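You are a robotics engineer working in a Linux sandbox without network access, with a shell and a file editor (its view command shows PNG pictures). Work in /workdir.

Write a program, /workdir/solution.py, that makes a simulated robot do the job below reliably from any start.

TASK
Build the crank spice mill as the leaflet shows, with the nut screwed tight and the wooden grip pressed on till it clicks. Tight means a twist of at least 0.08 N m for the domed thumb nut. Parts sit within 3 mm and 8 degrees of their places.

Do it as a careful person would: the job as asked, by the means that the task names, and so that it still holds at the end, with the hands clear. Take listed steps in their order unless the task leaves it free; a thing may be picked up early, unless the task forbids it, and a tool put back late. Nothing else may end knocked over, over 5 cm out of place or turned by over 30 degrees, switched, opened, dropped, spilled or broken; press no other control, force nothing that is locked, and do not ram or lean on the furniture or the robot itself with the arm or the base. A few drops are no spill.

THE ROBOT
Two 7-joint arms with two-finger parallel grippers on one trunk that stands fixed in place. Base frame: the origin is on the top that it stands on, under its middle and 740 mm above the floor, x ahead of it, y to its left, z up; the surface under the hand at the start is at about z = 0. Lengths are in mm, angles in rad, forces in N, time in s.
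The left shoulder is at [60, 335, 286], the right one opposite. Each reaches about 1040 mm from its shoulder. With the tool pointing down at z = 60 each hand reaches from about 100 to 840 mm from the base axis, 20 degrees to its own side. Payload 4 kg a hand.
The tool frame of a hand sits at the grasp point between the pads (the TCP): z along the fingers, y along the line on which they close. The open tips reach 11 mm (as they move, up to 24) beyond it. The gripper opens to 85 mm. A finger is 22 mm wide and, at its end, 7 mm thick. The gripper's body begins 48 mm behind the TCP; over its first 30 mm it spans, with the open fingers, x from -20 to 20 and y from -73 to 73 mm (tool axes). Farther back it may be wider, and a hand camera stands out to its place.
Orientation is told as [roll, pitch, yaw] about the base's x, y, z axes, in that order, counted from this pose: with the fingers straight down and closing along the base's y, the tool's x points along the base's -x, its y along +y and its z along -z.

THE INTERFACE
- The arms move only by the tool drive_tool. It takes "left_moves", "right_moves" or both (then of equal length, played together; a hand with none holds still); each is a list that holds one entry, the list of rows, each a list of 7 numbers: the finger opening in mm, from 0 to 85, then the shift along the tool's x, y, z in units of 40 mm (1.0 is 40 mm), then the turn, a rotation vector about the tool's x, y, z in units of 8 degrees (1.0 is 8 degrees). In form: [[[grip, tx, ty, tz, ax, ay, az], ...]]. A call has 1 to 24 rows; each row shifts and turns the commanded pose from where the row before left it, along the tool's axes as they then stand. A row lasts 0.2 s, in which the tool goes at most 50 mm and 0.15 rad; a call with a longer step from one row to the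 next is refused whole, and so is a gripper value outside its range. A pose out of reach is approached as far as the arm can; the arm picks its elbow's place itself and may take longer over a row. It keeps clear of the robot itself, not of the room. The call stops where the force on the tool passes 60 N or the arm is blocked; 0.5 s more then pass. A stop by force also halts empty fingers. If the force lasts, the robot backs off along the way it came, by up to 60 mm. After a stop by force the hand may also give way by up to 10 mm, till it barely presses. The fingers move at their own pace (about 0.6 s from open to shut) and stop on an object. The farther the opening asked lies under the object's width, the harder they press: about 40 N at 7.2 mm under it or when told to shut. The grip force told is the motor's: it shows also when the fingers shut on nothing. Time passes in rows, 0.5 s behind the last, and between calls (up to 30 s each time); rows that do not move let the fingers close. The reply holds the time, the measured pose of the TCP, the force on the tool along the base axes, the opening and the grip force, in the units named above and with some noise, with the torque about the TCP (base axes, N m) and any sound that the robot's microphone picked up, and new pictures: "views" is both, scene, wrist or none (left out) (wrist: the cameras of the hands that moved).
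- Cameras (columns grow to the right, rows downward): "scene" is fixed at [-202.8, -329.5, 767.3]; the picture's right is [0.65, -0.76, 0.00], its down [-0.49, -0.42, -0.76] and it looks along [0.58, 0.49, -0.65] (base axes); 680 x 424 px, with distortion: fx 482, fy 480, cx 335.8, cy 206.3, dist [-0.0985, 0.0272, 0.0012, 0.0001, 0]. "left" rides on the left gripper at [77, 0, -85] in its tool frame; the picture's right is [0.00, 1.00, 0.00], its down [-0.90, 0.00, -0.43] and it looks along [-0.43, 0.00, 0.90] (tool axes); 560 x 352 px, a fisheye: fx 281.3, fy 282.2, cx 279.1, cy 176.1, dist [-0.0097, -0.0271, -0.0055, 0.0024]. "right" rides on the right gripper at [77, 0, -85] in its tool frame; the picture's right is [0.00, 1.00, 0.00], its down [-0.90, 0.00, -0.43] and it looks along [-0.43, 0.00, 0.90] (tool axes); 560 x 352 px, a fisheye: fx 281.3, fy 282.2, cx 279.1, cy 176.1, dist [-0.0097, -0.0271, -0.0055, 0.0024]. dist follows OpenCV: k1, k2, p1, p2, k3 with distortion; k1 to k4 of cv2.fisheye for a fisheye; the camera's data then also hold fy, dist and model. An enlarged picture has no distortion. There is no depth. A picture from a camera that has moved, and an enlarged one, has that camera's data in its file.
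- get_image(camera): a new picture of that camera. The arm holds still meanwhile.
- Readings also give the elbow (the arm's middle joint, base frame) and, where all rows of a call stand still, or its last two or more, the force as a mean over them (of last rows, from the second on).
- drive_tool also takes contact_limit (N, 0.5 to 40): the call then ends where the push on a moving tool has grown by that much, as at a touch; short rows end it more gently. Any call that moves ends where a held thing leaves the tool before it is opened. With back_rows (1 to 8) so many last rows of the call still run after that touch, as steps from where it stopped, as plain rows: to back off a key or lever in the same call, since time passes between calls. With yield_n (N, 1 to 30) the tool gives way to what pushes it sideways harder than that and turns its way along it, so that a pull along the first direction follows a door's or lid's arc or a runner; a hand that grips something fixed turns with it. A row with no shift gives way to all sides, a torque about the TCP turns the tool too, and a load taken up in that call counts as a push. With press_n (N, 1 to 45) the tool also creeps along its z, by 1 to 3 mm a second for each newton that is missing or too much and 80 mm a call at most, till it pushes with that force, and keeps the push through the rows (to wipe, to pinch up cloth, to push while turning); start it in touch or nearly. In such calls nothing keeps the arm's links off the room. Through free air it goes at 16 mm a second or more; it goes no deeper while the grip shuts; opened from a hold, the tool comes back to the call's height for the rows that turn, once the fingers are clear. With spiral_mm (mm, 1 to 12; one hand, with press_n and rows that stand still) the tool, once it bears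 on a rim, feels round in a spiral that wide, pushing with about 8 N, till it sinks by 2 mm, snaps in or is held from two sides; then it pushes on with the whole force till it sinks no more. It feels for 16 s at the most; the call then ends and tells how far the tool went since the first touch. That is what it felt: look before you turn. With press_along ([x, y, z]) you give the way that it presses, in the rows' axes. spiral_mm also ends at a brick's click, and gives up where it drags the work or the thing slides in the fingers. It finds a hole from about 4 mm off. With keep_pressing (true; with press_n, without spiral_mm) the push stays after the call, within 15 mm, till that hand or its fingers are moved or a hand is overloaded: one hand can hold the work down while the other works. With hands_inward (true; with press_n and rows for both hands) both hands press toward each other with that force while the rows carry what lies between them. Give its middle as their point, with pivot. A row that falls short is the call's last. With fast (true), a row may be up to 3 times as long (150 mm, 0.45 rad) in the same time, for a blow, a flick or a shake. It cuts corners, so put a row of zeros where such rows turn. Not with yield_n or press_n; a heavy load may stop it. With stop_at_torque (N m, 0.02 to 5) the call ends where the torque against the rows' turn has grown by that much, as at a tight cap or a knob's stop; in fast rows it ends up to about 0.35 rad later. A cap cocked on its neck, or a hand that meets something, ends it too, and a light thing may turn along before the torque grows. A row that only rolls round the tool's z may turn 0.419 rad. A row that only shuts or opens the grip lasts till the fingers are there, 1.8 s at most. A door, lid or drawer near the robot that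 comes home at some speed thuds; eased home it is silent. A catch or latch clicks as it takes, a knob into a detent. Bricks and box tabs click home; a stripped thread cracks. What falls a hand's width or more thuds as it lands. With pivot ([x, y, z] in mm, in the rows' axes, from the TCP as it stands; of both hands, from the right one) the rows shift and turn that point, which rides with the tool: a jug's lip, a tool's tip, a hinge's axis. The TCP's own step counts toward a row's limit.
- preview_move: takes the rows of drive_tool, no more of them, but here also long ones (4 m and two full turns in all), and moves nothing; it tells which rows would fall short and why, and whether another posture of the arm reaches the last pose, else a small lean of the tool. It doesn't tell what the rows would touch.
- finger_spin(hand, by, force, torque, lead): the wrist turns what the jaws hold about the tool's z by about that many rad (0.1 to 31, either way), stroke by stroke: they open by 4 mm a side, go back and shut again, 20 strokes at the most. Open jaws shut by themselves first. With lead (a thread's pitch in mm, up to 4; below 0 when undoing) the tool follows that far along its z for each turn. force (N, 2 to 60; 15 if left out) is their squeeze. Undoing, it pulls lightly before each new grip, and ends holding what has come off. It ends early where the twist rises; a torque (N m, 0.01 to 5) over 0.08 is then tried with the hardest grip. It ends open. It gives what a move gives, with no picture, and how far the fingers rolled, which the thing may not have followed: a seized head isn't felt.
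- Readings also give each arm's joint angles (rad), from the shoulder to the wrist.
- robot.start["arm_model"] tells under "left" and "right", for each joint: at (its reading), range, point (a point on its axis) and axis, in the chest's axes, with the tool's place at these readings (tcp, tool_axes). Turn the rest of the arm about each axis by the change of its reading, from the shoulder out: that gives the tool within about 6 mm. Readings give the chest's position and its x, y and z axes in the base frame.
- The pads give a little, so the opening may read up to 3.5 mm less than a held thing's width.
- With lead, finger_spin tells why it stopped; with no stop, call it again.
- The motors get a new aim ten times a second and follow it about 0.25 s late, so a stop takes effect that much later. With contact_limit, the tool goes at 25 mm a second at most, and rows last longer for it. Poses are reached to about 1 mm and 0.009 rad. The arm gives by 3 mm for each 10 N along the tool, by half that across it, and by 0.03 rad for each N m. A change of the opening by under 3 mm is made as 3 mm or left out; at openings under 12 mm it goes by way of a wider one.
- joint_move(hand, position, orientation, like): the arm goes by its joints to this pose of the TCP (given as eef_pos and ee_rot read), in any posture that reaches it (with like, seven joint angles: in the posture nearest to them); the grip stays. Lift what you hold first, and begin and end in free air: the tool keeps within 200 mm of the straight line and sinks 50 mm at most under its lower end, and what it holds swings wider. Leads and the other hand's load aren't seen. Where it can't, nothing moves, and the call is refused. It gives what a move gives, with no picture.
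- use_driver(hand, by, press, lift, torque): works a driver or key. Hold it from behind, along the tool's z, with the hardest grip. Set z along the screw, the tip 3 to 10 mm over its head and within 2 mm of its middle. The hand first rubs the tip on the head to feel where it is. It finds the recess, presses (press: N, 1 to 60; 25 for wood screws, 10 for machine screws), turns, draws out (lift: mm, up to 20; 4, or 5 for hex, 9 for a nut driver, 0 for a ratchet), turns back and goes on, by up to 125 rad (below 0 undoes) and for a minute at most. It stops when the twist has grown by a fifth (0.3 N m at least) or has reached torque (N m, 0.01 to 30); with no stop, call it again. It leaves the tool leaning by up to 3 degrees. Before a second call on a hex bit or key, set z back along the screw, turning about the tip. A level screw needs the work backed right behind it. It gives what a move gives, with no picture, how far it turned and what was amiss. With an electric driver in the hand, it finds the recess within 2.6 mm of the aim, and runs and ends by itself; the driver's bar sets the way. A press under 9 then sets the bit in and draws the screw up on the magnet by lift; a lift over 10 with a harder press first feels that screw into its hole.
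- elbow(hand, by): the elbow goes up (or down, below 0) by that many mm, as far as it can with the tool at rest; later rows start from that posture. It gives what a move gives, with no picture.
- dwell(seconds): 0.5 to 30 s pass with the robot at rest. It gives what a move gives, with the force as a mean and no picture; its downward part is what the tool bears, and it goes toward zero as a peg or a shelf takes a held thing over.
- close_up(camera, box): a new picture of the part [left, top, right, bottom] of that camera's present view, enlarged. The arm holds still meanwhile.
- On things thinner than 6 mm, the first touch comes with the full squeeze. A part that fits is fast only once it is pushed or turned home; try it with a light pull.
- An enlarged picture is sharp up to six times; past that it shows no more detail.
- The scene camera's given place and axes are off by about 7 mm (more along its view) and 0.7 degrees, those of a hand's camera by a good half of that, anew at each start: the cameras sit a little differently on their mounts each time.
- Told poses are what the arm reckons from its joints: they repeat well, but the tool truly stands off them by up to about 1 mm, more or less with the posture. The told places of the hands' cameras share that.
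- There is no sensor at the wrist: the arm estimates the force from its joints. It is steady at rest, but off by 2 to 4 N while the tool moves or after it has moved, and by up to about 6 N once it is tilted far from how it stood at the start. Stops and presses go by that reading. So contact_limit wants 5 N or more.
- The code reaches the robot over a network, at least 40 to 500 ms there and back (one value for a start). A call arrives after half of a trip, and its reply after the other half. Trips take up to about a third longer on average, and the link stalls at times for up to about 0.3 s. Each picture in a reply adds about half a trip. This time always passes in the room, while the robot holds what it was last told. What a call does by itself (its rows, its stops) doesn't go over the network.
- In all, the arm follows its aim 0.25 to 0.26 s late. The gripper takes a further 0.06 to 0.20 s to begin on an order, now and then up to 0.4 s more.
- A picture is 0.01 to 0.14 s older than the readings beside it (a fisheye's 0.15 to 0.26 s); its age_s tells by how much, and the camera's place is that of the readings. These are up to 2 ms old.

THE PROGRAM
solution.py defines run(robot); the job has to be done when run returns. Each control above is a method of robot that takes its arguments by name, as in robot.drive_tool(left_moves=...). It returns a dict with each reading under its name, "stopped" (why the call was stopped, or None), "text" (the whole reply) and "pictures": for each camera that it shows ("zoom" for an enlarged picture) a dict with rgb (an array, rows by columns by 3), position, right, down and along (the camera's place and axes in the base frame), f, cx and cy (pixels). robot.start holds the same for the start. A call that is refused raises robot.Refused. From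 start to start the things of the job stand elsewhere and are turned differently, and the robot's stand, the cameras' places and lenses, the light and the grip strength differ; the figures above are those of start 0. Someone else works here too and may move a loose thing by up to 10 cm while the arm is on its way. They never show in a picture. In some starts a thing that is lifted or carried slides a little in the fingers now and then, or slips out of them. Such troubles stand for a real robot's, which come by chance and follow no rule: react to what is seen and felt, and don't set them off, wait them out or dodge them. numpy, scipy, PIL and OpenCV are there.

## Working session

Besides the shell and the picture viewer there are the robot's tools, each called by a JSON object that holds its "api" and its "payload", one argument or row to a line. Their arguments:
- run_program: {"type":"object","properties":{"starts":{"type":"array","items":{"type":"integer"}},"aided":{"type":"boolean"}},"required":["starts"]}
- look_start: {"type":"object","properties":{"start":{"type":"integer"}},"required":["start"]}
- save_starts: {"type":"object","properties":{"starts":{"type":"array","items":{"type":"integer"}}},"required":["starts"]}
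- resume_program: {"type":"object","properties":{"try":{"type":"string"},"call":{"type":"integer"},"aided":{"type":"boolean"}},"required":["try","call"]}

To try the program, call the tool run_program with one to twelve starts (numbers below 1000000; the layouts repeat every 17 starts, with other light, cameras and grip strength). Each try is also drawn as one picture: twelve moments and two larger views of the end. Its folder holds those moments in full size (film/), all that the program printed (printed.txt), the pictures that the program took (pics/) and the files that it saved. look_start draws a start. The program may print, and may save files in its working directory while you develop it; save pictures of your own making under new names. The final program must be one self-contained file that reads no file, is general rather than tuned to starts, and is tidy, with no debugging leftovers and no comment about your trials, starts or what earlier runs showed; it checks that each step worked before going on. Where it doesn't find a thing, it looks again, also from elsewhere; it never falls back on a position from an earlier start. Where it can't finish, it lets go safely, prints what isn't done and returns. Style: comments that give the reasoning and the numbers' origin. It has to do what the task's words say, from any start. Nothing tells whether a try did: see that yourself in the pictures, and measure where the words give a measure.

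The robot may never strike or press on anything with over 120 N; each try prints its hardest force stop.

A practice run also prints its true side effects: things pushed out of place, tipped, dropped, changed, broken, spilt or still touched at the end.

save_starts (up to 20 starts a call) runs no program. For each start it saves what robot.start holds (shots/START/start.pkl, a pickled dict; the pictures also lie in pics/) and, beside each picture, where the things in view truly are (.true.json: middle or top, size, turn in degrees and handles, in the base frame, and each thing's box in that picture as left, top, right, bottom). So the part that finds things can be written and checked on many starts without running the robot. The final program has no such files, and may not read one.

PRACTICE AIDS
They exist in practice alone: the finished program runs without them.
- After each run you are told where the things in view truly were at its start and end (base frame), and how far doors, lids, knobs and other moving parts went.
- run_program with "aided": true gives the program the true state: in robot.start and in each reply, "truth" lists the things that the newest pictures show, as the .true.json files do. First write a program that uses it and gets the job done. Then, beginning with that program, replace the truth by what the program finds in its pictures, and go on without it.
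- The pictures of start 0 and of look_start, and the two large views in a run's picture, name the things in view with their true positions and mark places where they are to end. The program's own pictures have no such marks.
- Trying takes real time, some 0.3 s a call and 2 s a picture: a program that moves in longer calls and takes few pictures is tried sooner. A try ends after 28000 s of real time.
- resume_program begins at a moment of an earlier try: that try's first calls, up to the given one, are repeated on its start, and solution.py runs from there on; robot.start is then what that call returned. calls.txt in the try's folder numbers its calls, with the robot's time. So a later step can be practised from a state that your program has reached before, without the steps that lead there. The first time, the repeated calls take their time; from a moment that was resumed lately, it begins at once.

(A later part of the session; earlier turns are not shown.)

```bash
cd /workdir; cat dev/p7_parts.py dev/p8_bench.py dev/p9a_mover.py
```

```text
# ======================================================================================
# The things on the bench. All sizes were measured in enlarged pictures. A thing's frame
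# stands in the middle of its foot, with z up.
# ======================================================================================

def square(half, low, high):
    return Box((-half, half), (-half, half), (low, high))


def rod(radius, low, high, chamfer=0.0):
    top = [(radius, high - chamfer), (radius - chamfer, high)] if chamfer else [(radius, high)]
    return Lathe([(0, low), (radius, low), *top, (0, high)])


def washer(radius, height):
    """A part that slides on the 8 mm shaft: a 9 mm hole and chamfers of 1 mm."""
    return Lathe([(4.5, 1), (5.5, 0), (radius - 1, 0), (radius, 1), (radius, height - 1),
                  (radius - 1, height), (5.5, height), (4.5, height - 1)])


def tray(width, rim, rests=()):
    """Of a tray only the rim and the rests show edges; its walls slope into its floor."""
    bars = [Box((-width / 2, width / 2), (side * 150, side * 147), (rim - 1.5, rim)) for side in (-1, 1)]
    bars += [Box((side * width / 2, side * (width / 2 - 3)), (-150, 150), (rim - 1.5, rim))
             for side in (-1, 1)]
    blocks = [Box((x - 3.5, x + 3.5), (85, 116), (TRAY_FLOOR, 12.5)) for x in rests]
    return Shape(bars + blocks, spacing=8.0, grain=0.8)


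TRAY_FLOOR = 4.0
TRAYS = ("burr tray", "crank tray")
FURNITURE = (*TRAYS, "leaflet")
SPINDLE_TOP = 146.6
PIN = np.array([78.0, 0.0, 24.0])  # the tip of the crank's pin
CRANK_PIN = Placed(Lathe([(0, 5.7), (3, 5.7), (3, 22), (1.9, 24), (0, 24)]), [PIN[0], 0, 0])
SPINDLE_END = [square(2.95, 125.5, 135.8), rod(2.5, 135.8, SPINDLE_TOP, 1)]
KNOB = Lathe([(0, 7.6), (3.7, 7.6), (3.7, 16), (6, 16), (7.8, 18), (7.8, 24), (6, 26), (0, 26)])
KNOB_WIDTH = 15.6
SHAPES = {
    # The drawer's mouth is on the body's -y side.
    "body": Shape([square(62, 0, 12), square(50, 12, 76), square(54, 76, 86)],
                  [rod(20.4, 76, 86), Box((-40, 40), (-50, 40), (12, 47.4)), square(40, 47.4, 76)],
                  spacing=3.0),
    # The drawer's frame stands at the back face of its front plate; it slides in along y.
    "drawer": Shape([Box((-39, 39), (0, 86), (0, 31.4)), Box((-43.8, 43.8), (-7.6, 0), (0, 38.8)),
                     Placed(KNOB, [0, 0, 20], turn([np.pi / 2, 0, 0]))],
                    [Box((-35.2, 35.2), (0, 82), (4, 31.4))], spacing=3.0, grain=0.3),
    "ring burr": Shape([Lathe([(15, 0), (19.8, 0), (19.8, 18), (26, 18), (26, 29.2), (25.2, 30),
                               (15.8, 30), (15, 29.2)])]),
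    "spindle": Shape([rod(3, 0, 10), Lathe([(0, 10), (13.3, 10), (13.3, 18), (5.5, 39), (0, 39)]),
                      rod(4, 39, 125.5, 1), *SPINDLE_END]),
    "hopper": Shape([Lathe([(27, 0), (29.8, 0), (29.8, 11.5), (46, 39.5), (46, 49.2), (45.2, 50),
                            (43.7, 50), (43.7, 40), (27, 12)])], spacing=3.0),
    "cover": Shape([Lathe([(4.5, 0), (42, 0), (42, 6), (46, 6), (46, 8), (12, 14.2), (12, 25.2),
                           (11.2, 26), (5.3, 26), (4.5, 25.2)])], spacing=3.0),
    "collar": Shape([washer(9, 12)], spacing=1.0),
    "setting ring": Shape([washer(17.6, 10)], spacing=1.5, grain=0.25),
    # The crank's frame stands under its eye, with x toward the pin.
    "crank": Shape([square(8.9, 0, 8), Box((8.9, 85.8), (-5.8, 5.8), (0.3, 5.7)), CRANK_PIN],
                   [square(3.4, 0, 8)], spacing=1.5, grain=0.2),
    "nut": Shape([Lathe([(0, 0), (11.6, 0), (11.6, 11.5), (11.1, 12.5), (9, 17.3), (5, 20), (0, 20)])],
                 spacing=1.0, grain=0.25),
    "grip": Shape([Lathe([(0, 0), (8.8, 0), (13, 8.4), (14, 19.4), (13.1, 26.4), (8, 32), (0, 33)])],
                  spacing=1.5, grain=0.25),
    "burr tray": tray(230, 16),
    "crank tray": tray(200, 13, rests=(-19.5, 34.5)),
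    # The leaflet's frame stands under the middle of its lower edge; it leans back along y.
    "leaflet": Shape([Placed(Box((-210, 210), (0, 3), (0, 297)), [0, 0, 0], turn([-0.47, 0, 0]))],
                     spacing=10.0, grain=1.5),
}
# Two details that are measured by themselves, from close up.
TIP = Shape([rod(4, 100, 125.5, 1), *SPINDLE_END], spacing=0.6)
CRANK_END = Shape([Box((50, 85.8), (-5.8, 5.8), (0.3, 5.7)), CRANK_PIN], spacing=0.7)

# After what turn about its z a thing looks the same again. Those left out are round.
PERIODS = {"body": np.pi / 2, "drawer": 2 * np.pi, "crank": 2 * np.pi, "burr tray": np.pi,
           "crank tray": np.pi, "leaflet": np.pi}

# By what angle a turned part leans when it has toppled over, from the slope of its outline.
TOPPLED = {"ring burr": 1.5, "spindle": 1.655, "hopper": 1.18, "collar": 1.57,
           "setting ring": 1.57, "nut": 1.57, "grip": 1.48}

# Green less blue, in tones, as the least and the most. Steel measures 0.03 to 0.26, pale
# wood 0.29 to 0.45 and brass 0.40 to 0.83; the rest is room for the light's colour.
STEEL, WOOD, BRASS = (-0.15, 0.29), (0.22, 0.56), (0.33, 1.2)
HUES = {"drawer": WOOD, "grip": WOOD, "hopper": BRASS, "setting ring": BRASS, "nut": BRASS,
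        "ring burr": STEEL, "cover": STEEL, "collar": STEEL, "crank": STEEL}
# Green itself, in tones. The crank measures 4.2 to 4.8, and a tray 4.9 to 5.6. The collar
# measures 4.9 to 5.3, and the spindle's socket, which is of its size, 4.0 to 4.5.
SHADES = {"crank": (0, 5.0), "collar": (4.6, 6)}

# ======================================================================================
# What is known of the bench
# ======================================================================================

def best_views(views, point, count=4):
    """The views that look down on a point most steeply."""
    def merit(view):
        pixel = view.project(point)
        clear = sample(clear_pixels(view), pixel[None, None])[0, 0] * view.shows(pixel)
        return clear * unit(view.camera[:3, 3] - point)[2]
    return [view for view in sorted(views, key=merit, reverse=True)[:count] if merit(view) > 0.3]


def colours_fit(name, frame, views):
    """Whether most of what the views show at that place has the thing's colour."""
    if name not in HUES:
        return True
    points = carry(frame, SHAPES[name].top)
    if tilt(frame) > 0.9:  # it lies on its side
        points = carry(frame, SHAPES[name].cloud)
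        points = points[points[:, 2] >= np.percentile(points[:, 2], 75)]
    _, green, blue = np.vstack([sample(tones(view), view.project(points)[None])[0]
                                for view in views]).T
    (least, most), (darkest, lightest) = HUES[name], SHADES.get(name, (0, 6))
    return np.mean((least < green - blue) & (green - blue < most)
                   & (darkest < green) & (green < lightest)) > 0.55


def stances(name):
    """The ways in which a thing may lie on the bench."""
    if name == "crank":  # flat, across something, or with either end up on a rim
        return [pose(turn([0, pitch, 0]), height * UP)
                for height, pitch in ((2, 0), (13, 0), (2, -0.3), (18, 0.25))]
    if name in FURNITURE:  # half a turn on from here, these face the robot
        return [pose(about_z(np.pi))]
    return [pose(None, 0 * UP if name == "body" else 3 * UP)]


def toppled_stances(name):
    """The ways in which a thing may lie after a fall, beside those."""
    turns = [(0, TOPPLED[name], 0)] if name in TOPPLED else []
    turns += [(-1.7, 0, 0), (1.7, 0, 0)] * (name == "crank")
    frames = [pose(turn(vector)) for vector in turns]
    return [shifted(frame, (3 - carry(frame, SHAPES[name].cloud)[:, 2].min()) * UP)
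            for frame in frames]


def readings(name, frame):
    """The poses that a rough sighting of a thing could also stand for."""
    def about(point, *turns):
        return [frame @ pose(rotation, point) @ pose(None, np.negative(point))
                for rotation in turns]

    if name == "crank":  # it may lie on a rim, on a rest or on another part
        return about([38, 0, 3], *(about_z(end) @ turn([0, pitch, 0]) @ turn([roll, 0, 0])
                                   for end in (0, np.pi) for roll, pitch in
                                   ((0, 0), (0, 0.3), (0, -0.3), (0.7, 0), (-0.7, 0))))
    if name == "leaflet":  # its long level edges tell little of where it ends
        return [frame @ pose(None, [aside, 0, 0]) for aside in range(-210, 211, 15)]
    if name == "drawer":
        return [frame, *about([0, 36, 0], about_z(np.pi)), *about([0, 42, 0], about_z(np.pi))]
    return [frame]


class Bench:
    """Where the things stand, as last seen."""

    def __init__(self):
        self.places = {}
        self.upset = set()  # the things that may have fallen or been knocked over

    def floor(self, point):
        """The height of what a thing would stand on there."""
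        for name in self.places.keys() & TRAYS:
            if np.all(np.abs(carry(inverse(self.places[name]), point)[:2]) < SHAPES[name].high[:2]):
                return TRAY_FLOOR
        return 0.0

    def neighbours(self, name, frame):
        """The things that may hide some of this one, as (shape, frame)."""
        middle = carry(frame, SHAPES[name].middle)
        return [(SHAPES[other], place) for other, place in self.places.items()
                if other not in (name, *FURNITURE) and SHAPES[name].reach + SHAPES[other].reach
                > np.linalg.norm(carry(place, SHAPES[other].middle) - middle)]

    def landing(self, name, frame):
        """The pose in which a thing that falls straight down from this one first strikes."""
        while True:
            points = carry(frame, SHAPES[name].cloud)
            if points[:, 2].min() < self.floor(points.mean(axis=0)) + 1 or any(
                    shape.holds(carry(inverse(place), points), 1.2).any()
                    for shape, place in self.neighbours(name, frame)):
                return frame
            frame = shifted(frame, -UP)

    def ruled_out(self, name, frame):
        """Whether a thing with this pose would lie within another or off the bench, or be one
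        of the drawings on the leaflet. That stands right behind the body and faces the robot."""
        if name == "leaflet":
            behind, aside, _ = frame[:3, 3] - self.places["body"][:3, 3]
            return behind < 80 or abs(aside) > 70 or frame[0, 1] < np.cos(0.2)
        if name in TRAYS:
            rim = carry(frame, SHAPES[name].cloud[::20])
            return np.mean([self.floor(point) > 0 for point in rim]) > 0.1
        points = carry(frame, SHAPES[name].top)
        if "leaflet" in self.places:
            aside, behind, _ = carry(inverse(self.places["leaflet"]), points.mean(axis=0))
            if abs(aside) > 540 or behind > (15 if abs(aside) < SHAPES["leaflet"].high[0] else 80):
                return True
        return any(np.mean(shape.holds(carry(inverse(place), points))) > 0.15
                   for shape, place in self.neighbours(name, frame))

    def measure(self, name, frames, views, doubt):
        """The best fit of a thing that lies on the bench, from any of these poses."""
        shape, others = SHAPES[name], self.neighbours(name, frames[0])
        free, starts = SLIDE + SWIVEL * (name in PERIODS), frames
        if name == "crank":
            free += LIFT + TILT
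        elif name not in FURNITURE:  # the spindle's socket holds it 1 mm over the floor
            height = self.floor(carry(frames[0], shape.middle)) + (name == "spindle")
            starts = [upright(frame, height) for frame in frames]
        fits = [fit(shape, start, views, free, doubt, others) for start in starts]
        if name in self.upset and name != "crank":  # it may lean on a rim or on another part
            for frame, lean in itertools.product(frames, [0 * UP, *map(level, circle(6))]):
                middle = carry(frame, shape.middle)
                rise = 0.15 * shape.reach * np.linalg.norm(lean)
                start = pose(turn(0.22 * lean), middle + rise * UP) @ shifted(frame, -middle)
                fits.append(fit(shape, start, views, range(6), doubt, others))
                fits[-1].share -= 0.06  # with more freedoms any shape fits a little better
        return max(fits, key=share_of)

    def sightings(self, name, chart):
        """Fits of a thing to the four likeliest places on a chart, the best first."""
        shape, found = SHAPES[name], []
        guesses = list(chart.guesses(shape, stances(name), PERIODS.get(name, 0)))
        if name in self.upset and toppled_stances(name):
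            guesses += chart.guesses(shape, toppled_stances(name), 2 * np.pi)
        for score, frame in sorted(guesses, key=lambda guess: -guess[0]):
            views = best_views(chart.views, carry(frame, shape.middle))
            starts = [start for start in readings(name, frame) if not self.ruled_out(name, start)]
            if views and starts and colours_fit(name, frame, views):
                sighting = self.measure(name, starts, views, 4.0)
                if not self.ruled_out(name, sighting.frame):
                    found.append((score + sighting.share, sighting))
            if len(found) == 4:
                break
        return [sighting for _, sighting in sorted(found, key=lambda entry: -entry[0])]


# ======================================================================================
# Getting about
# ======================================================================================

WRIST_CEILING = 580.0  # a shelf hangs over the bench from 640 mm up
CARRY_HEIGHT = 62.0  # over every low part, also one that has been moved unseen
PARK_HEIGHT = 245.0  # over the finished mill, which is 211 mm high
STRAIN_LIMIT = 0.8
COLUMN = Lathe([(0, 0), (52, 0), (52, 190), (72, 210), (72, 360), (0, 360)]).surface(8.0)
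MAST = rod(58, 0, 330).surface(8.0)


def cost_of(option):
    return option[0]


class Mover:
    """Moves the hands about the bench, clear of what is known to stand there."""

    def __init__(self, robot):
        self.rig = Rig(robot)
        self.bench = Bench()
        self.places = self.bench.places
        self.middle = 0.0  # the y of the middle of the work
        self.parks = {}

    def obstacles(self, arm, without=(), at_once=False):
        """Points on all that this hand could run into. Unless the other hand has to stay
        where it is, plans count on its being parked by then."""
        other = self.rig.other(arm)
        there = other.pose if other.needed or at_once else self.parks[other]
        clouds = [MAST, *(COLUMN + each.shoulder * [1, 1, 0] for each in self.rig.arms)]
        clouds += [carry(there, block.surface(10.0)) for block in self.hand(other)]
        clouds += [carry(frame, SHAPES[name].cloud) for name, frame in self.places.items()
                   if name not in without]
        return np.vstack(clouds)

    def clearance(self, blocks, tool, obstacles):
        """How near these blocks in the tool's frame come to an obstacle, up to 30 mm. There are
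        walls 195 mm behind the leaflet's foot, and 600 to 700 mm to the right of the work."""
        corners = np.vstack([block.corners for block in blocks])
        local = carry(inverse(tool), obstacles)
        near = local[np.all((local > corners.min(0) - 30) & (local < corners.max(0) + 30), axis=1)]
        x, y, _ = carry(tool, corners).T
        return min(self.places["leaflet"][0, 3] + 180 - x.max(), y.min() - (self.middle - 590),
                   *(block.distance(near).min(initial=30.0) for block in blocks))

    def headroom(self, blocks, tool):
        """How high the lowest corner of these blocks is over the bench or a tray's floor."""
        corners = carry(tool, np.vstack([block.corners for block in blocks]))
        return min(corner[2] - self.bench.floor(corner)
                   for corner in corners[np.argsort(corners[:, 2])[:8]])

    def hand(self, arm):
        """The gripper and what it holds, as blocks."""
        blocks = gripper(arm.width if arm.load else max(arm.opening, arm.width))
        return blocks + [arm.load.bounds()] if arm.load else blocks

    def travel(self, arm, goal, opening=None):
        """Up, across and down to the goal, once the other hand is out of the way."""
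        other = self.rig.other(arm)
        if not other.needed:
            self.park(other)
        self.cross(arm, goal, opening)

    def park(self, arm):
        if gap(arm.aim, self.parks[arm])[0] > 5:
            self.cross(arm, self.parks[arm])

    def cross(self, arm, goal, opening=None):
        """Empty jaws go to the new opening on the way across, when they are clear."""
        opening = arm.opening if arm.load or opening is None else opening
        way = self.find_way(arm, goal, self.hand(arm) + gripper(opening) * (opening != arm.opening))
        if opening != arm.opening and way[0][2, 3] > arm.aim[2, 3] + 1:
            arm.go(way[0])
        arm.opening = opening
        for part in np.array_split(way, len(way) // 14 + 1):
            arm.go(*part, rest=1)
            arm.raise_elbow()

    def find_way(self, arm, goal, blocks):
        """The poses that lead to the goal, if need be by way of a place with room to unwind."""
        roll = arm.read("joint angles")[6] * arm.mirror[6]
        obstacles = self.obstacles(arm, at_once=True)
        best = self.leg(arm, [arm.aim, goal], roll, blocks, obstacles)
        for aside, height in itertools.product((0, -0.5, 0.5), (PARK_HEIGHT, 150)):
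            hub = arm.hanging(heading(goal[:3, 3] - arm.shoulder) + aside, 380, height)
            if best[0] > 1.5 and self.clearance(blocks, hub, obstacles) > 15:
                costs, (first, second) = zip(self.leg(arm, [arm.aim, hub], roll, blocks, obstacles),
                                             self.leg(arm, [hub, goal], 0.0, blocks, obstacles))
                best = min(best, (max(costs) + 0.3, first + second), key=cost_of)
        if best[0] == np.inf:
            raise Trouble(f"the {arm.side} hand has no free way")
        return best[1]

    def leg(self, arm, ends, roll, blocks, obstacles):
        """The cost and the poses of a way straight up, across as low as is free, and down."""
        goal, best = ends[1], (np.inf, [])
        if np.hypot(*(goal - ends[0])[:2, 3]) > 60:
            ends = [shifted(end, max(0, CARRY_HEIGHT - self.headroom(blocks, end)) * UP)
                    for end in ends]
        lowest, highest = sorted(end[2, 3] for end in ends)
        for height in np.arange(lowest, max(highest, WRIST_CEILING - HAND) + 20, 20):
            above = [shifted(end, max(0, height - end[2, 3]) * UP) for end in ends]
            routes = [(arm.route_strain(route, roll) + 0.004 * len(route), [above[0], *route])
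                      for route in arm.routes(*above)]
            for cost, route in sorted(routes, key=cost_of):
                cost += (height - lowest) / 400
                if cost < best[0]:
                    between = [blend(a, b, 0.5) for a, b in zip(route, route[1:])]
                    room = min(self.clearance(blocks, tool, obstacles) for tool in route + between)
                    if room > 1.0:
                        cost += max(0, 15 - room) / 15
                        best = min(best, (cost, [*route, goal]), key=cost_of)
            if best[0] < 0.45 + (height - lowest) / 400:
                break
        return best

    def draw_in(self, arm):
        """Bring a hand in from under the shelf, so that it is free to rise in a swing."""
        low = shifted(arm.aim, (PARK_HEIGHT - arm.aim[2, 3]) * UP)
        near = arm.hanging(heading(low[:3, 3] - arm.shoulder), 310, PARK_HEIGHT)
        arm.drive(low, pose(low[:3, :3], near[:3, 3]), rest=1)

    def vantage(self, arm, point, radius, height, yaw, slant):
        """The reachable pose with a free view of a point that is nearest to the wished one,
        after its cost."""
        blocks, obstacles = gripper(WIDE_OPEN), self.obstacles(arm)
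        changes = itertools.product(wrap(circle(16)), (0, -0.15, 0.15, -0.3, 0.3, 0.5),
                                    (0, -0.3, 0.3, -0.55, 0.55), (0, 0.25, -0.2, 0.5))
        for cost, (aside, flatter, lean, farther) in sorted(
                ((np.abs(change) @ [0.5, 1.5, 0.7, 1.2], change) for change in changes),
                key=cost_of):
            tool = arm.looking_at(point, height * (1 + farther), yaw + aside, slant + flatter, lean)
            # The picture spans -0.18 to 1.06 rad from the fingers' line; the palm hides its end.
            if not (0 <= slant + flatter + lean <= 0.8 and arm.strain(tool) < 0.6
                    and tool[2, 3] - HAND * tool[2, 2] <= WRIST_CEILING):
                continue
            sight = carry(tool, arm.mount[:3, 3]) - point
            along = np.clip((obstacles - point) @ unit(sight), radius + 10, np.linalg.norm(sight))
            if (np.linalg.norm(obstacles - point - np.outer(along, unit(sight)), axis=1).min() > 8
                    and self.headroom(blocks, tool) > 25
                    and self.clearance(blocks, tool, obstacles) > 15):
                return 2 * cost + arm.effort(tool), tool
        return np.inf, None

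    def viewer(self, point, radius, height, yaw, slant):
        """The empty arm that gets such a view most easily; the yaw may be left to it."""
        def cost(arm):
            wish = arm.easy_yaw(point) if yaw is None else yaw
            return self.vantage(arm, point, radius, height, wish, slant)[0]
        return min((arm for arm in self.rig.arms if not arm.load), key=cost)

    def face(self, arm, point, *view):
        """Bring a hand's camera to such a view."""
        tool = self.vantage(arm, point, *view)[1]
        if tool is None:
            raise Trouble(f"the {arm.side} hand can't get a view of {np.round(point)}")
        self.travel(arm, tool, WIDE_OPEN)

    def look(self, arm, point, radius, *view):
        """An enlarged picture of what lies within the radius round a point. With None for the
        arm, the better one is taken."""
        arm = arm or self.viewer(point, radius, *view)
        self.face(arm, point, radius, *view)
        return arm.zoom(ball(point, radius))

    def recover(self):
        """After trouble: note what was dropped, and draw both hands back from the work."""
        for arm in self.rig.arms:
            arm.needed = False
            if arm.load and arm.load.lost():
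                self.places[arm.load.name] = self.bench.landing(arm.load.name, arm.load.frame)
                self.bench.upset.add(arm.load.name)
                arm.load = None
            if arm.aim[2, 2] > -0.3:  # a level hand leaves the crank backward
                arm.jaws(66)
                arm.drive(arm.aim @ pose(None, [0, 0, -60]), step=10)
            elif arm.aim[2, 3] < PARK_HEIGHT - 5:
                arm.drive(shifted(arm.aim, min(80, PARK_HEIGHT - arm.aim[2, 3]) * UP), step=15)
        for arm in self.parks:
            if arm.turned_over():
                self.draw_in(arm)
                arm.swing(self.parks[arm])
```

```bash
cd /workdir; cat dev/p9b_finder.py dev/p9c_handler.py
```

```text
# ======================================================================================
# Finding things
# ======================================================================================

# Looks at the body from which a hand camera's mount is worked out, as (roll, height, slant):
# rolling the hand shows a sideways offset, and two heights part it from a tilt.
MOUNT_LOOKS = ((0, 288, 0.3), (1.5, 288, 0.1), (1.5, 170, 0.35), (0, 170, 0.15),
               (-1.5, 170, 0.35), (-1.5, 288, 0.55))
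# Spots that together show the bench, as x and the distance to either side of the body.
SURVEY_SPOTS = ((440, 230), (200, 120), (200, 330), (380, 400))
OUTER_SPOTS = ((60, 180), (40, 450), (520, 330), (200, 0))
SURVEY_HEIGHT = 335.0
# Large and plain things are sought first, so that the small ones aren't found on them.
SEARCH_ORDER = (*FURNITURE, "drawer", "hopper", "cover", "spindle", "ring burr", "crank",
                "setting ring", "nut", "grip", "collar")
# The share of its edges from which a thing is worth a closer look, counts as seen where it
# is expected, and counts as found: close up, things give 0.43 and more, look-alikes 0.31.
GLIMPSED, SIGHTED, CERTAIN = 0.25, 0.3, 0.37
ASKEW = 0.1  # the tilt from which a thing no longer counts as standing
LINTEL = line_edge((-38, -50, 47.4), (38, -50, 47.4), 3.0)  # the top of the drawer's mouth


def fit_tip(frame, view, others=()):
    """The pose of an upright spindle by its tip, with the turn of its square."""
    found = max((fit(TIP, frame @ pose(about_z(yaw)), [view], SLIDE + SWIVEL, 2.0, others)
                 for yaw in (0, -np.pi / 6, np.pi / 6)), key=share_of)
    if found.share < SIGHTED:
        raise Trouble("the spindle's tip doesn't show where it should")
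    return found


class Finder(Mover):
    """Finds the things and measures where they stand."""

    def __init__(self, robot):
        super().__init__(robot)
        self.built = []  # the parts that are on the mill

    def survey(self):
        """Find the body, calibrate both hand cameras on it, and chart the bench."""
        for arm in self.rig.arms:
            arm.mount = NOMINAL_MOUNT
        self.places["body"] = self.first_sight()
        middle = self.places["body"][:3, 3]
        if not self.parks:
            # Till it is found, the leaflet is taken to stand as close behind the body as it can.
            self.places["leaflet"] = pose(about_z(-np.pi / 2), middle + [90, 0, 0])
            self.middle = middle[1]
            self.leave_start()
        close, wide = [], []
        for arm in self.rig.arms:
            for roll, height, slant in MOUNT_LOOKS:
                close.append(self.look(arm, middle + 43 * UP, 95, height,
                                       arm.easy_yaw(middle) + roll, slant))
                wide += [arm.snap()] * (height > 250)
            wide += [self.overlook(arm, spot) for spot in self.spots(arm, SURVEY_SPOTS)]
        for doubt in (9.0, 2.0):
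            found = fit(SHAPES["body"], self.places["body"], close, SLIDE + SWIVEL, doubt,
                        calibrate=self.rig.arms)
            self.places["body"] = found.frame
        if np.sort(found.shares)[2] < SIGHTED:
            raise Trouble("the pictures of the body don't agree")
        chart = Chart(wide, (-50, self.middle - 440), (720, self.middle + 480))
        shares = {}
        for name in SEARCH_ORDER:
            for sighting in self.bench.sightings(name, chart)[:1]:
                if sighting.share > GLIMPSED:
                    self.places[name], shares[name] = sighting.frame, sighting.share
        # No hand goes down to the bench before it is known where everything lies.
        for name in SEARCH_ORDER:
            if name != "leaflet" and shares.get(name, 0) < (GLIMPSED if name in TRAYS else CERTAIN):
                self.locate(name)

    def first_sight(self):
        """The body's rough place: where two pictures from uncalibrated cameras agree on it."""
        def pictures():
            yield View(self.rig.robot.get_image(camera="scene")["pictures"]["scene"])
            for roll, arm in itertools.product((0.0, 0.8, -0.8), self.rig.arms):
                if self.parks:
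                    yield self.overlook(arm, self.places["body"][:3, 3], roll)
                    continue
                if roll:  # a step toward the robot shows more of the bench, and uncovers it
                    arm.go(shifted(arm.aim, [-50, 0, 0]), rest=2)
                yield arm.snap()

        seen = []
        for view in pictures():
            for sighting in self.bench.sightings("body", Chart([view], (100, -450), (620, 550)))[:1]:
                if sighting.share > SIGHTED:
                    if any(gap(sighting.frame, other)[0] < 40 for other in seen):
                        return sighting.frame
                    seen.append(sighting.frame)
        raise Trouble("the mill's body is not to be seen")

    def leave_start(self):
        """Swing both arms out to either side of the work, as far as the wall allows."""
        for arm in self.rig.arms:
            self.draw_in(arm)
        for arm in self.rig.arms:
            aside = max(np.copysign(230, arm.shoulder[1]), self.middle - 480 - arm.shoulder[1])
            self.parks[arm] = arm.hanging(np.arcsin(min(aside, 230) / 330), 330, PARK_HEIGHT)
        for arm in self.rig.arms:
            arm.swing(self.parks[arm])

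    def spots(self, arm, pattern):
        side = np.sign(arm.shoulder[1])
        return [np.array([x, self.middle + side * aside, 0]) for x, aside in pattern]

    def overlook(self, arm, spot, roll=0.0):
        """A wide picture of the bench round a spot."""
        self.face(arm, spot, 160, SURVEY_HEIGHT, arm.easy_yaw(spot) + roll, 0.2)
        return arm.snap()

    def inspect(self, name, frame, arm=None, yaw=None):
        """Measure a thing in close pictures, steep and slanting. True if it is there."""
        shape = SHAPES[name]
        middle = carry(frame, shape.middle)
        patch = middle, shape.reach + 12, 140 + shape.reach
        arm = arm or self.viewer(*patch, None, 0.3)
        yaw = arm.easy_yaw(middle) if yaw is None else yaw
        looks = [(0, 0.15), (0, 0.5)]
        if name == "crank" or name in self.bench.upset:  # a free pose needs a third side
            looks.append((1.4, 0.45))
        views = [self.look(arm, *patch, yaw + roll, slant) for roll, slant in looks]
        found = self.bench.measure(name, readings(name, frame), views, 3.0)
        if (found.share < CERTAIN or min(found.shares) < 0.7 * SIGHTED
                or not colours_fit(name, found.frame, views)):
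            return False
        if name == "spindle" and tilt(found.frame) < ASKEW:
            view = self.look(arm, carry(found.frame, 132 * UP), 22, 135, yaw, 0.5)
            found = fit_tip(found.frame, view)
        self.note(name, found.frame)
        return True

    def note(self, name, frame):
        """Record a thing's pose; what has been built onto the body goes along with it."""
        if name == "body":  # its sides look alike, so take the turn nearest to the last one
            old = self.places["body"]
            change = heading(frame[:3, 0]) - heading(old[:3, 0])
            frame = frame @ pose(about_z(wrap(change, np.pi / 2) - change))
            for part in self.built:
                self.places[part] = frame @ inverse(old) @ self.places[part]
        self.places[name] = frame

    def seek(self, name, near=None):
        """Look for a thing round a place, then over the whole bench and also lying over."""
        if name != "body":
            self.places.pop(name, None)
        spots = [spot for pattern in (SURVEY_SPOTS, OUTER_SPOTS) for arm in self.rig.arms
                 for spot in self.spots(arm, pattern)]
        if near is not None:
            spots = [near * [1, 1, 0], *sorted(spots, key=lambda spot: np.hypot(*(spot - near)[:2]))]
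        for spot in spots:
            try:
                if self.seek_round(name, spot):
                    return
            except Trouble as trouble:
                print(f"looking for the {name}: {trouble}")
                self.recover()
            if name not in ("body", *FURNITURE):
                self.bench.upset.add(name)
        raise Trouble(f"the {name} is not to be found")

    def seek_round(self, name, spot):
        arm = self.viewer(spot, 160, SURVEY_HEIGHT, None, 0.2)
        views = [self.overlook(arm, spot, roll) for roll in (-0.8, 0.8)]
        chart = Chart(views, spot[:2] - 230, spot[:2] + 230)
        return any(sighting.share > GLIMPSED and self.inspect(name, sighting.frame)
                   for sighting in self.bench.sightings(name, chart)[:2])

    def locate(self, name, arm=None, yaw=None):
        """Bring a thing's place up to date; it may have been moved."""
        if name not in self.places:
            self.seek(name)
        elif not self.inspect(name, self.places[name], arm, yaw):
            print(f"the {name} is not where it was")
            self.seek(name, self.places[name][:3, 3])

    def shows_mouth(self, frame):
        """Whether the side of the body that is -y in this frame has the drawer's mouth."""
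        middle = carry(frame, [0, -50, 30])
        view = self.look(None, middle, 60, 190, heading(frame[:3, 1]), 0.7)
        edges = Edges(view, carry(frame, LINTEL[:, :3]), LINTEL[:, 3:] @ frame[:3, :3].T, 4.0)
        # The mouth's top edge is borne out along 0.9 of its length; the wood's figure on a
        # plain side is less straight, and gives 0.4 at the most.
        return max(np.mean(edges.match(np.full(len(LINTEL), offset), 0.4)[1])
                   for offset in np.arange(-2, 2.1, 0.25)) > 0.62


# ======================================================================================
# Taking things up and setting them down
# ======================================================================================

TOUCH = 6.0  # N; the force reading wanders by up to 4 N in a move
PAD = 11.0  # half a pad's width; things are held that far in from the fingertips as well
LEANS = (0, -0.25, 0.25, -0.45, 0.45, -0.65, 0.65)
RESTING = 1.5  # the cost of setting a thing down to take it anew, against strain and lean
# How wide a round thing is where it is pinched, and how far over its foot the fingertips
# end: that keeps them off what it will sit on.
PINCHES = {"ring burr": (52, 20.5), "cover": (24, 15.5), "collar": (18, 2.5),
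           "setting ring": (35, 2), "nut": (23.3, 2), "grip": (27.8, 10)}
# How far a held thing may have slid along, and turned about, these axes: the level one in the
# pads' plane, the line on which they close, and the one along which its weight pulls.
SLIP = (1.0, 0.4, 3.0, 0.015, 0.1, 0.015)
RUN_UP = Box((-60, 60), (-195, 0), (6, 60))  # the room that the drawer needs before the body

Grasp = collections.namedtuple("Grasp", "cost tool width")


def pinch(point, yaw, lean, width, cost=0.0):
    """A grasp with the pads' middle over a point and their lowest corner at its height."""
    axes = downward(yaw, lean)
    pad = np.add(point, PAD * (np.cos(lean) + abs(np.sin(lean))) * UP)
    return Grasp(cost + abs(lean), pose(axes, pad - (tip_reach(width) - PAD) * axes[:, 2]), width)


def grasps(name, toppled=False):
    """The ways to take a thing; the tool's poses are in the thing's frame. One that lies on its
    side is taken half way between its axis and the vertical, so that it can be stood up."""
    leans = (-0.8, 0.8) if toppled else LEANS
    if name == "hopper":  # wider than the jaws: pinch its rim, along the slope of its wall
        return [Grasp(0.0, pose(turn(np.cross(UP, outward) * 0.33) @ downward(yaw),
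                                45 * outward + 47.2 * UP), 6.7)
                for yaw in circle(16) for outward in (level(yaw + np.pi / 2), level(yaw - np.pi / 2))]
    if name == "body":  # between the hole in its top and one of its sides
        return [Grasp(0.0, pose(downward(side + yaw), 35.6 * level(side) + 89 * UP), 34.5)
                for side in circle(4) for yaw in (-np.pi / 2, np.pi / 2)]
    if name == "drawer":  # just behind its front, or in its middle if the fingers lean
        return [pinch([0, 42 if lean else 14, 8], yaw, lean, 78)
                for yaw in (-np.pi / 2, np.pi / 2) for lean in LEANS]
    if name == "spindle" and toppled:  # by its shaft, where that is well off the bench
        return [pinch([0, 0, 62], yaw, lean, 8.0) for yaw in circle(24) for lean in leans]
    if name == "spindle":  # by its square
        return [pinch([0, 0, 127], yaw, lean, 5.9) for yaw in circle(4) for lean in LEANS[:5]]
    if name == "crank":  # best by its eye, with its whole length in the camera's view
        found = [pinch([x, 0, height], yaw, lean, 11.6 if x else 17.8,
                       x / 100 + 0.15 * (bool(x) == bool(yaw)) + 0.2 * height)
                 for x in (0, 28, 44, 58) for yaw in (0, np.pi) for lean in LEANS
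                 for height in (1.0, 2.5)]
        # Where it lies along a rim or rolled against one, it can be fetched out by its pin.
        return found + [pinch([PIN[0], 0, height], yaw, lean, 6.0, 0.6 + height / 20)
                        for yaw in (-np.pi / 2, np.pi / 2) for lean in leans
                        for height in (7.5, 13)]
    width, height = PINCHES[name]
    return [pinch(height * UP, yaw, lean, width) for yaw in circle(24) for lean in leans]


def tightness(room):
    """The cost of working with so many mm to spare."""
    return np.inf if room < 1.0 else max(0.0, 8 - room) / 7


class Load:
    """A thing in a gripper. `hold` is its pose in the tool's frame."""

    def __init__(self, arm, name, home, view):
        self.arm, self.name, self.shape = arm, name, SHAPES[name]
        self.home, self.width = home, arm.width
        self.hold = self.taken = inverse(arm.pose) @ home
        # One picture tells distance poorly, but with much the same error each time. So later
        # fits are compared with this one, made while the thing still stands at a known height.
        self.seen = self.fitted(view, 0.0)

    @property
    def frame(self):
        return self.arm.pose @ self.hold

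    def lost(self):
        return self.arm.width < self.width - 2.5

    def bounds(self):
        return Placed(self.shape.box, self.hold[:3, 3], self.hold[:3, :3])

    def fitted(self, view, drop):
        """The fit, in the tool's frame, of the thing after a slide by about `drop` mm."""
        closing = view.tool[:3, 1]
        across = unit(np.cross(closing, UP))
        axes = np.stack([across, closing, np.cross(across, closing)], axis=1)
        sway = np.multiply(SLIP, [1, 3, 1, 3, 1, 1] if self.name == "hopper" else 1)
        found = fit(self.shape, shifted(view.tool @ self.taken, -drop * axes[:, 2]), [view],
                    range(6), 1.5, axes=axes, sway=sway)
        found.frame = inverse(view.tool) @ found.frame
        return found

    def check(self):
        """Look whether the thing has slid in the fingers, and follow it if it has."""
        view = self.arm.zoom(self.shape.surround(self.frame))
        found = self.fitted(view, 0.0)
        # Edges that lie close together can pass for each other, so a slide has to fit better.
        other = max((self.fitted(view, drop) for drop in range(-6, 22, 3)), key=share_of)
        found = other if other.share > found.share + 0.08 else found
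        if found.share < 0.5 * self.seen.share:
            raise Trouble(f"the {self.name} doesn't show in the fingers as it did")
        before, after = (carry(each.frame, self.shape.cloud) for each in (self.seen, found))
        across = np.cross(after - before, unit(before - self.arm.mount[:3, 3]))
        slid = np.linalg.norm(across, axis=1).mean() > 0.5
        self.hold = found.frame @ inverse(self.seen.frame) @ self.taken if slid else self.taken


class Handler(Finder):
    """Picks things up so that they can be used, if need be by way of a rest on the bench."""

    def __init__(self, robot):
        super().__init__(robot)
        self.tried = []  # the grasps of the present step, as (arm, the tool's pose)

    def seating(self, arm, name, hold, width):
        """The cost of putting a thing that is held so in its place, and its poses on the way."""
        raise NotImplementedError

    def loose(self):
        """The things that may be moved out of the way; the spindle needs its socket."""
        return [name for name in self.places
                if name not in ("spindle", "body", *FURNITURE, *self.built)]

    def reaching(self, arm, tool):
        """The cost of taking something with the tool there: near, upright grasps are best, and
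        one that has just been tried gives way to others."""
        if arm.strain(tool) > STRAIN_LIMIT:
            return np.inf
        gaps = [gap(tool, earlier) for other, earlier in self.tried if other is arm]
        return (arm.effort(tool) + 2 * max(0, angle_between(tool[:3, 2], -UP) - 0.7)
                + sum(0.6 if angle < 0.4 else 0.2 for distance, angle in gaps if distance < 50))

    def plan(self, name, for_use, without=()):
        """The best (arm, grasp, opening) for a thing, or None."""
        frame, best = self.places[name], (np.inf, None)
        toppled = tilt(frame) > 0.9
        obstacles = {arm: self.obstacles(arm, (name, *without)) for arm in self.rig.arms}
        options = [(grasp.cost + self.reaching(arm, frame @ grasp.tool)
                    + 3 * toppled * abs((frame @ grasp.tool)[2, 1]), arm, grasp)
                   for arm in self.rig.arms for grasp in grasps(name, toppled)]
        for cost, arm, grasp in sorted(options, key=cost_of):
            if cost >= best[0]:
                break
            tool = frame @ grasp.tool
            lack = max(0, 0.6 - self.headroom(gripper(grasp.width), tool))
            if lack > 9 * toppled:  # a toppled thing may be taken nearer to the pads' edges
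                continue
            tool = shifted(tool, lack * UP)
            grasp = grasp._replace(tool=inverse(frame) @ tool)
            squeeze, opening = min(
                (extra + tightness(self.clearance(gripper(opening) + gripper(grasp.width)[4:],
                                                  tool, obstacles[arm])), opening)
                for spare, extra in ((15, 0), (7, 0.2))
                for opening in [min(WIDE_OPEN, grasp.width + spare)])
            cost += squeeze + 0.5 * max(0, arm.strain(shifted(tool, 80 * UP)) - 0.5)
            if for_use and cost < best[0]:
                cost += min(RESTING * (1 + len(self.tried)),
                            self.seating(arm, name, inverse(grasp.tool), grasp.width)[0])
            if cost < best[0]:
                best = cost, (arm, grasp, opening)
        return best[1]

    def blocker(self, name, plan):
        """The loose thing that lies on this one or leaves no room for the fingers, if any."""
        shape, frame = SHAPES[name], self.places[name]
        loose = [other for other in self.loose() if other != name]
        for other in loose if name in PINCHES else ():
            points = carry(self.places[other], SHAPES[other].cloud) - carry(frame, shape.middle)
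            if np.any(np.linalg.norm(points[points[:, 2] > 0, :2], axis=1) < shape.high[0] - 1):
                return other
        if plan is None:
            for other in sorted(loose, key=lambda other: gap(frame, self.places[other])[0])[:2]:
                if self.plan(name, False, [other]):
                    return other
            raise Trouble(f"no hand can get at the {name}")
        return None

    def pick(self, name, for_use=True):
        """Take a thing up, and return the arm that holds it."""
        if name not in self.places:
            self.seek(name)
        plan = self.plan(name, for_use)
        if plan:  # measure it with the camera of the hand that takes it, and from the same side
            self.locate(name, plan[0], heading(-(self.places[name] @ plan[1].tool)[:3, 0]))
        else:
            self.locate(name)
        plan = self.plan(name, for_use)
        blocker = self.blocker(name, plan)
        if blocker and for_use:
            self.set_down(self.pick(blocker, False))
            return self.pick(name)
        if plan is None:
            raise Trouble(f"no hand can get at the {name}")
        arm, grasp, opening = plan
        self.tried.append((arm, self.places[name] @ grasp.tool))
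        self.grasp(name, arm, grasp, opening)
        arm.go(shifted(arm.aim, 25 * UP), step=8)
        return arm

    def grasp(self, name, arm, grasp, opening):
        shape = SHAPES[name]

        def glance(frame, doubt, free=SLIDE):
            view = arm.zoom(shape.surround(frame))
            found = fit(shape, frame, [view], free, doubt, self.bench.neighbours(name, frame),
                        sway=(3, 3, 1.5, 0.1, 0.1, 0.1))
            if found.share < 0.7 * SIGHTED:
                raise Trouble(f"the {name} is not where it was measured")
            return found.frame, view

        tool = self.places[name] @ grasp.tool
        top = carry(self.places[name], shape.cloud)[:, 2].max()
        back = pose(None, [0, 0, (top + 12 - carry(tool, tip_reach(opening) * UP)[2]) / tool[2, 2]])
        self.travel(arm, tool @ back, opening)
        self.places[name], _ = glance(self.places[name], 2.0)
        tool = self.places[name] @ grasp.tool
        arm.go(tool @ back, rest=1)
        arm.settle(tool @ back, within=0.6)
        if arm.drive(arm.aim @ inverse(back), step=4, contact_limit=TOUCH + 2, rest=1):
            arm.go(arm.aim @ back, step=10)
            raise Trouble(f"the fingers met something on their way down to the {name}")
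        arm.settle(tool, within=0.4)
        arm.jaws(grasp.width - 8 if name == "drawer" else 0)
        try:
            if not -3.5 < arm.width - grasp.width < 2.5:
                raise Trouble(f"the jaws shut to {arm.width:.1f} mm on the {name}")
            free = {"crank": range(6), "spindle": SLIDE + TILT, "drawer": SLIDE + SWIVEL,
                    "body": SLIDE + SWIVEL}.get(name, SLIDE)
            free = range(6) if tilt(self.places[name]) > ASKEW else free
            frame, view = glance(arm.pose @ inverse(grasp.tool), 1.5, free)
        except Trouble:
            arm.jaws(opening)
            arm.go(arm.aim @ back, step=10)
            raise
        arm.load = Load(arm, name, frame, view)
        del self.places[name]

    def lower(self, arm, by, step=2.5):
        """Go straight down till a touch. True if there was one."""
        stopped = arm.drive(shifted(arm.aim, -by * UP), step=step, contact_limit=TOUCH, rest=2)
        self.still_held(arm)
        return bool(stopped)

    def still_held(self, arm):
        if arm.load and arm.load.lost():
            raise Trouble(f"the {arm.load.name} has slipped out of the fingers")

    def release(self, arm):
        """Let go, and draw the fingers back along themselves till they are over the thing."""
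        load, frame = arm.load, arm.load.frame
        arm.jaws(load.width + 11)
        self.places[load.name], arm.load = frame, None
        tip = carry(arm.aim, tip_reach(arm.opening) * UP)[2]
        top = carry(frame, load.shape.cloud)[:, 2].max()
        arm.go(arm.aim @ pose(None, [0, 0, (top + 12 - tip) / min(arm.aim[2, 2], -0.5)]), step=10, rest=2)

    def resting_place(self, arm, takers):
        """A free place from which one of these arms easily takes the held thing again."""
        load, best = arm.load, (np.inf, None)
        if load.name == "spindle":  # it stands only in its socket
            return load.home
        body, obstacles = self.places["body"], self.obstacles(arm)
        if load.name != "drawer" and "drawer" not in self.built:
            obstacles = np.vstack([obstacles, carry(self.site, RUN_UP.surface(15.0))])
        blocks, outline = gripper(min(WIDE_OPEN, load.width + 11)), [load.shape.box]
        stance = pose(None, load.shape.middle * [-1, -1, 0])
        ahead = body[:3, 3] - [170, 0, 0]
        spots = [np.array([x, body[1, 3] + aside, 0]) for x in range(150, 451, 30)
                 for aside in range(-330, 331, 30)]
        costs = [np.linalg.norm(spot - ahead) / 600 + min(
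            taker.effort(pose(downward(taker.easy_yaw(spot)), spot + 25 * UP))
            for taker in takers) for spot in spots]
        for cost, spot in sorted(zip(costs, spots), key=cost_of):
            for yaw in circle(12) if cost + 0.3 < best[0] else ():
                frame = pose(about_z(yaw), spot + self.bench.floor(spot) * UP) @ stance
                tool = frame @ inverse(load.hold)
                total = cost + self.reaching(arm, tool)
                if total < best[0] and self.headroom(blocks, tool) > -1:
                    total += tightness(min(self.clearance(outline, frame, obstacles) - 20,
                                           self.clearance(blocks, tool, obstacles)))
                    best = min(best, (total, frame), key=cost_of)
        if best[1] is None:
            raise Trouble(f"there is no room to set the {load.name} down")
        return best[1]

    def set_down(self, arm, takers=()):
        frame = self.resting_place(arm, takers or self.rig.arms)
        hover = shifted(frame, 20 * UP)
        self.travel(arm, hover @ inverse(arm.load.hold))
        arm.load.check()
        arm.go(hover @ inverse(arm.load.hold), rest=1)
        self.lower(arm, 21)
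        self.release(arm)

    def fetch(self, name):
        """Get a thing into a hand that can put it in its place. Returns that arm."""
        for _ in range(4):
            arm = next((arm for arm in self.rig.arms if arm.load), None) or self.pick(name)
            load = arm.load
            # What lay askew is measured better once it has been stood up, if it can stand.
            steady = tilt(load.home) < ASKEW or name in ("spindle", "crank")
            if (load.name == name and steady
                    and self.seating(arm, name, load.hold, load.width)[0] < np.inf):
                return arm
            self.set_down(arm, [taker for taker in self.rig.arms if load.name == name and any(
                self.seating(taker, name, inverse(grasp.tool), grasp.width)[0] < 1
                for grasp in grasps(name)[:28])])
        raise Trouble(f"the {name} can't be taken in a way that suits its place")
```

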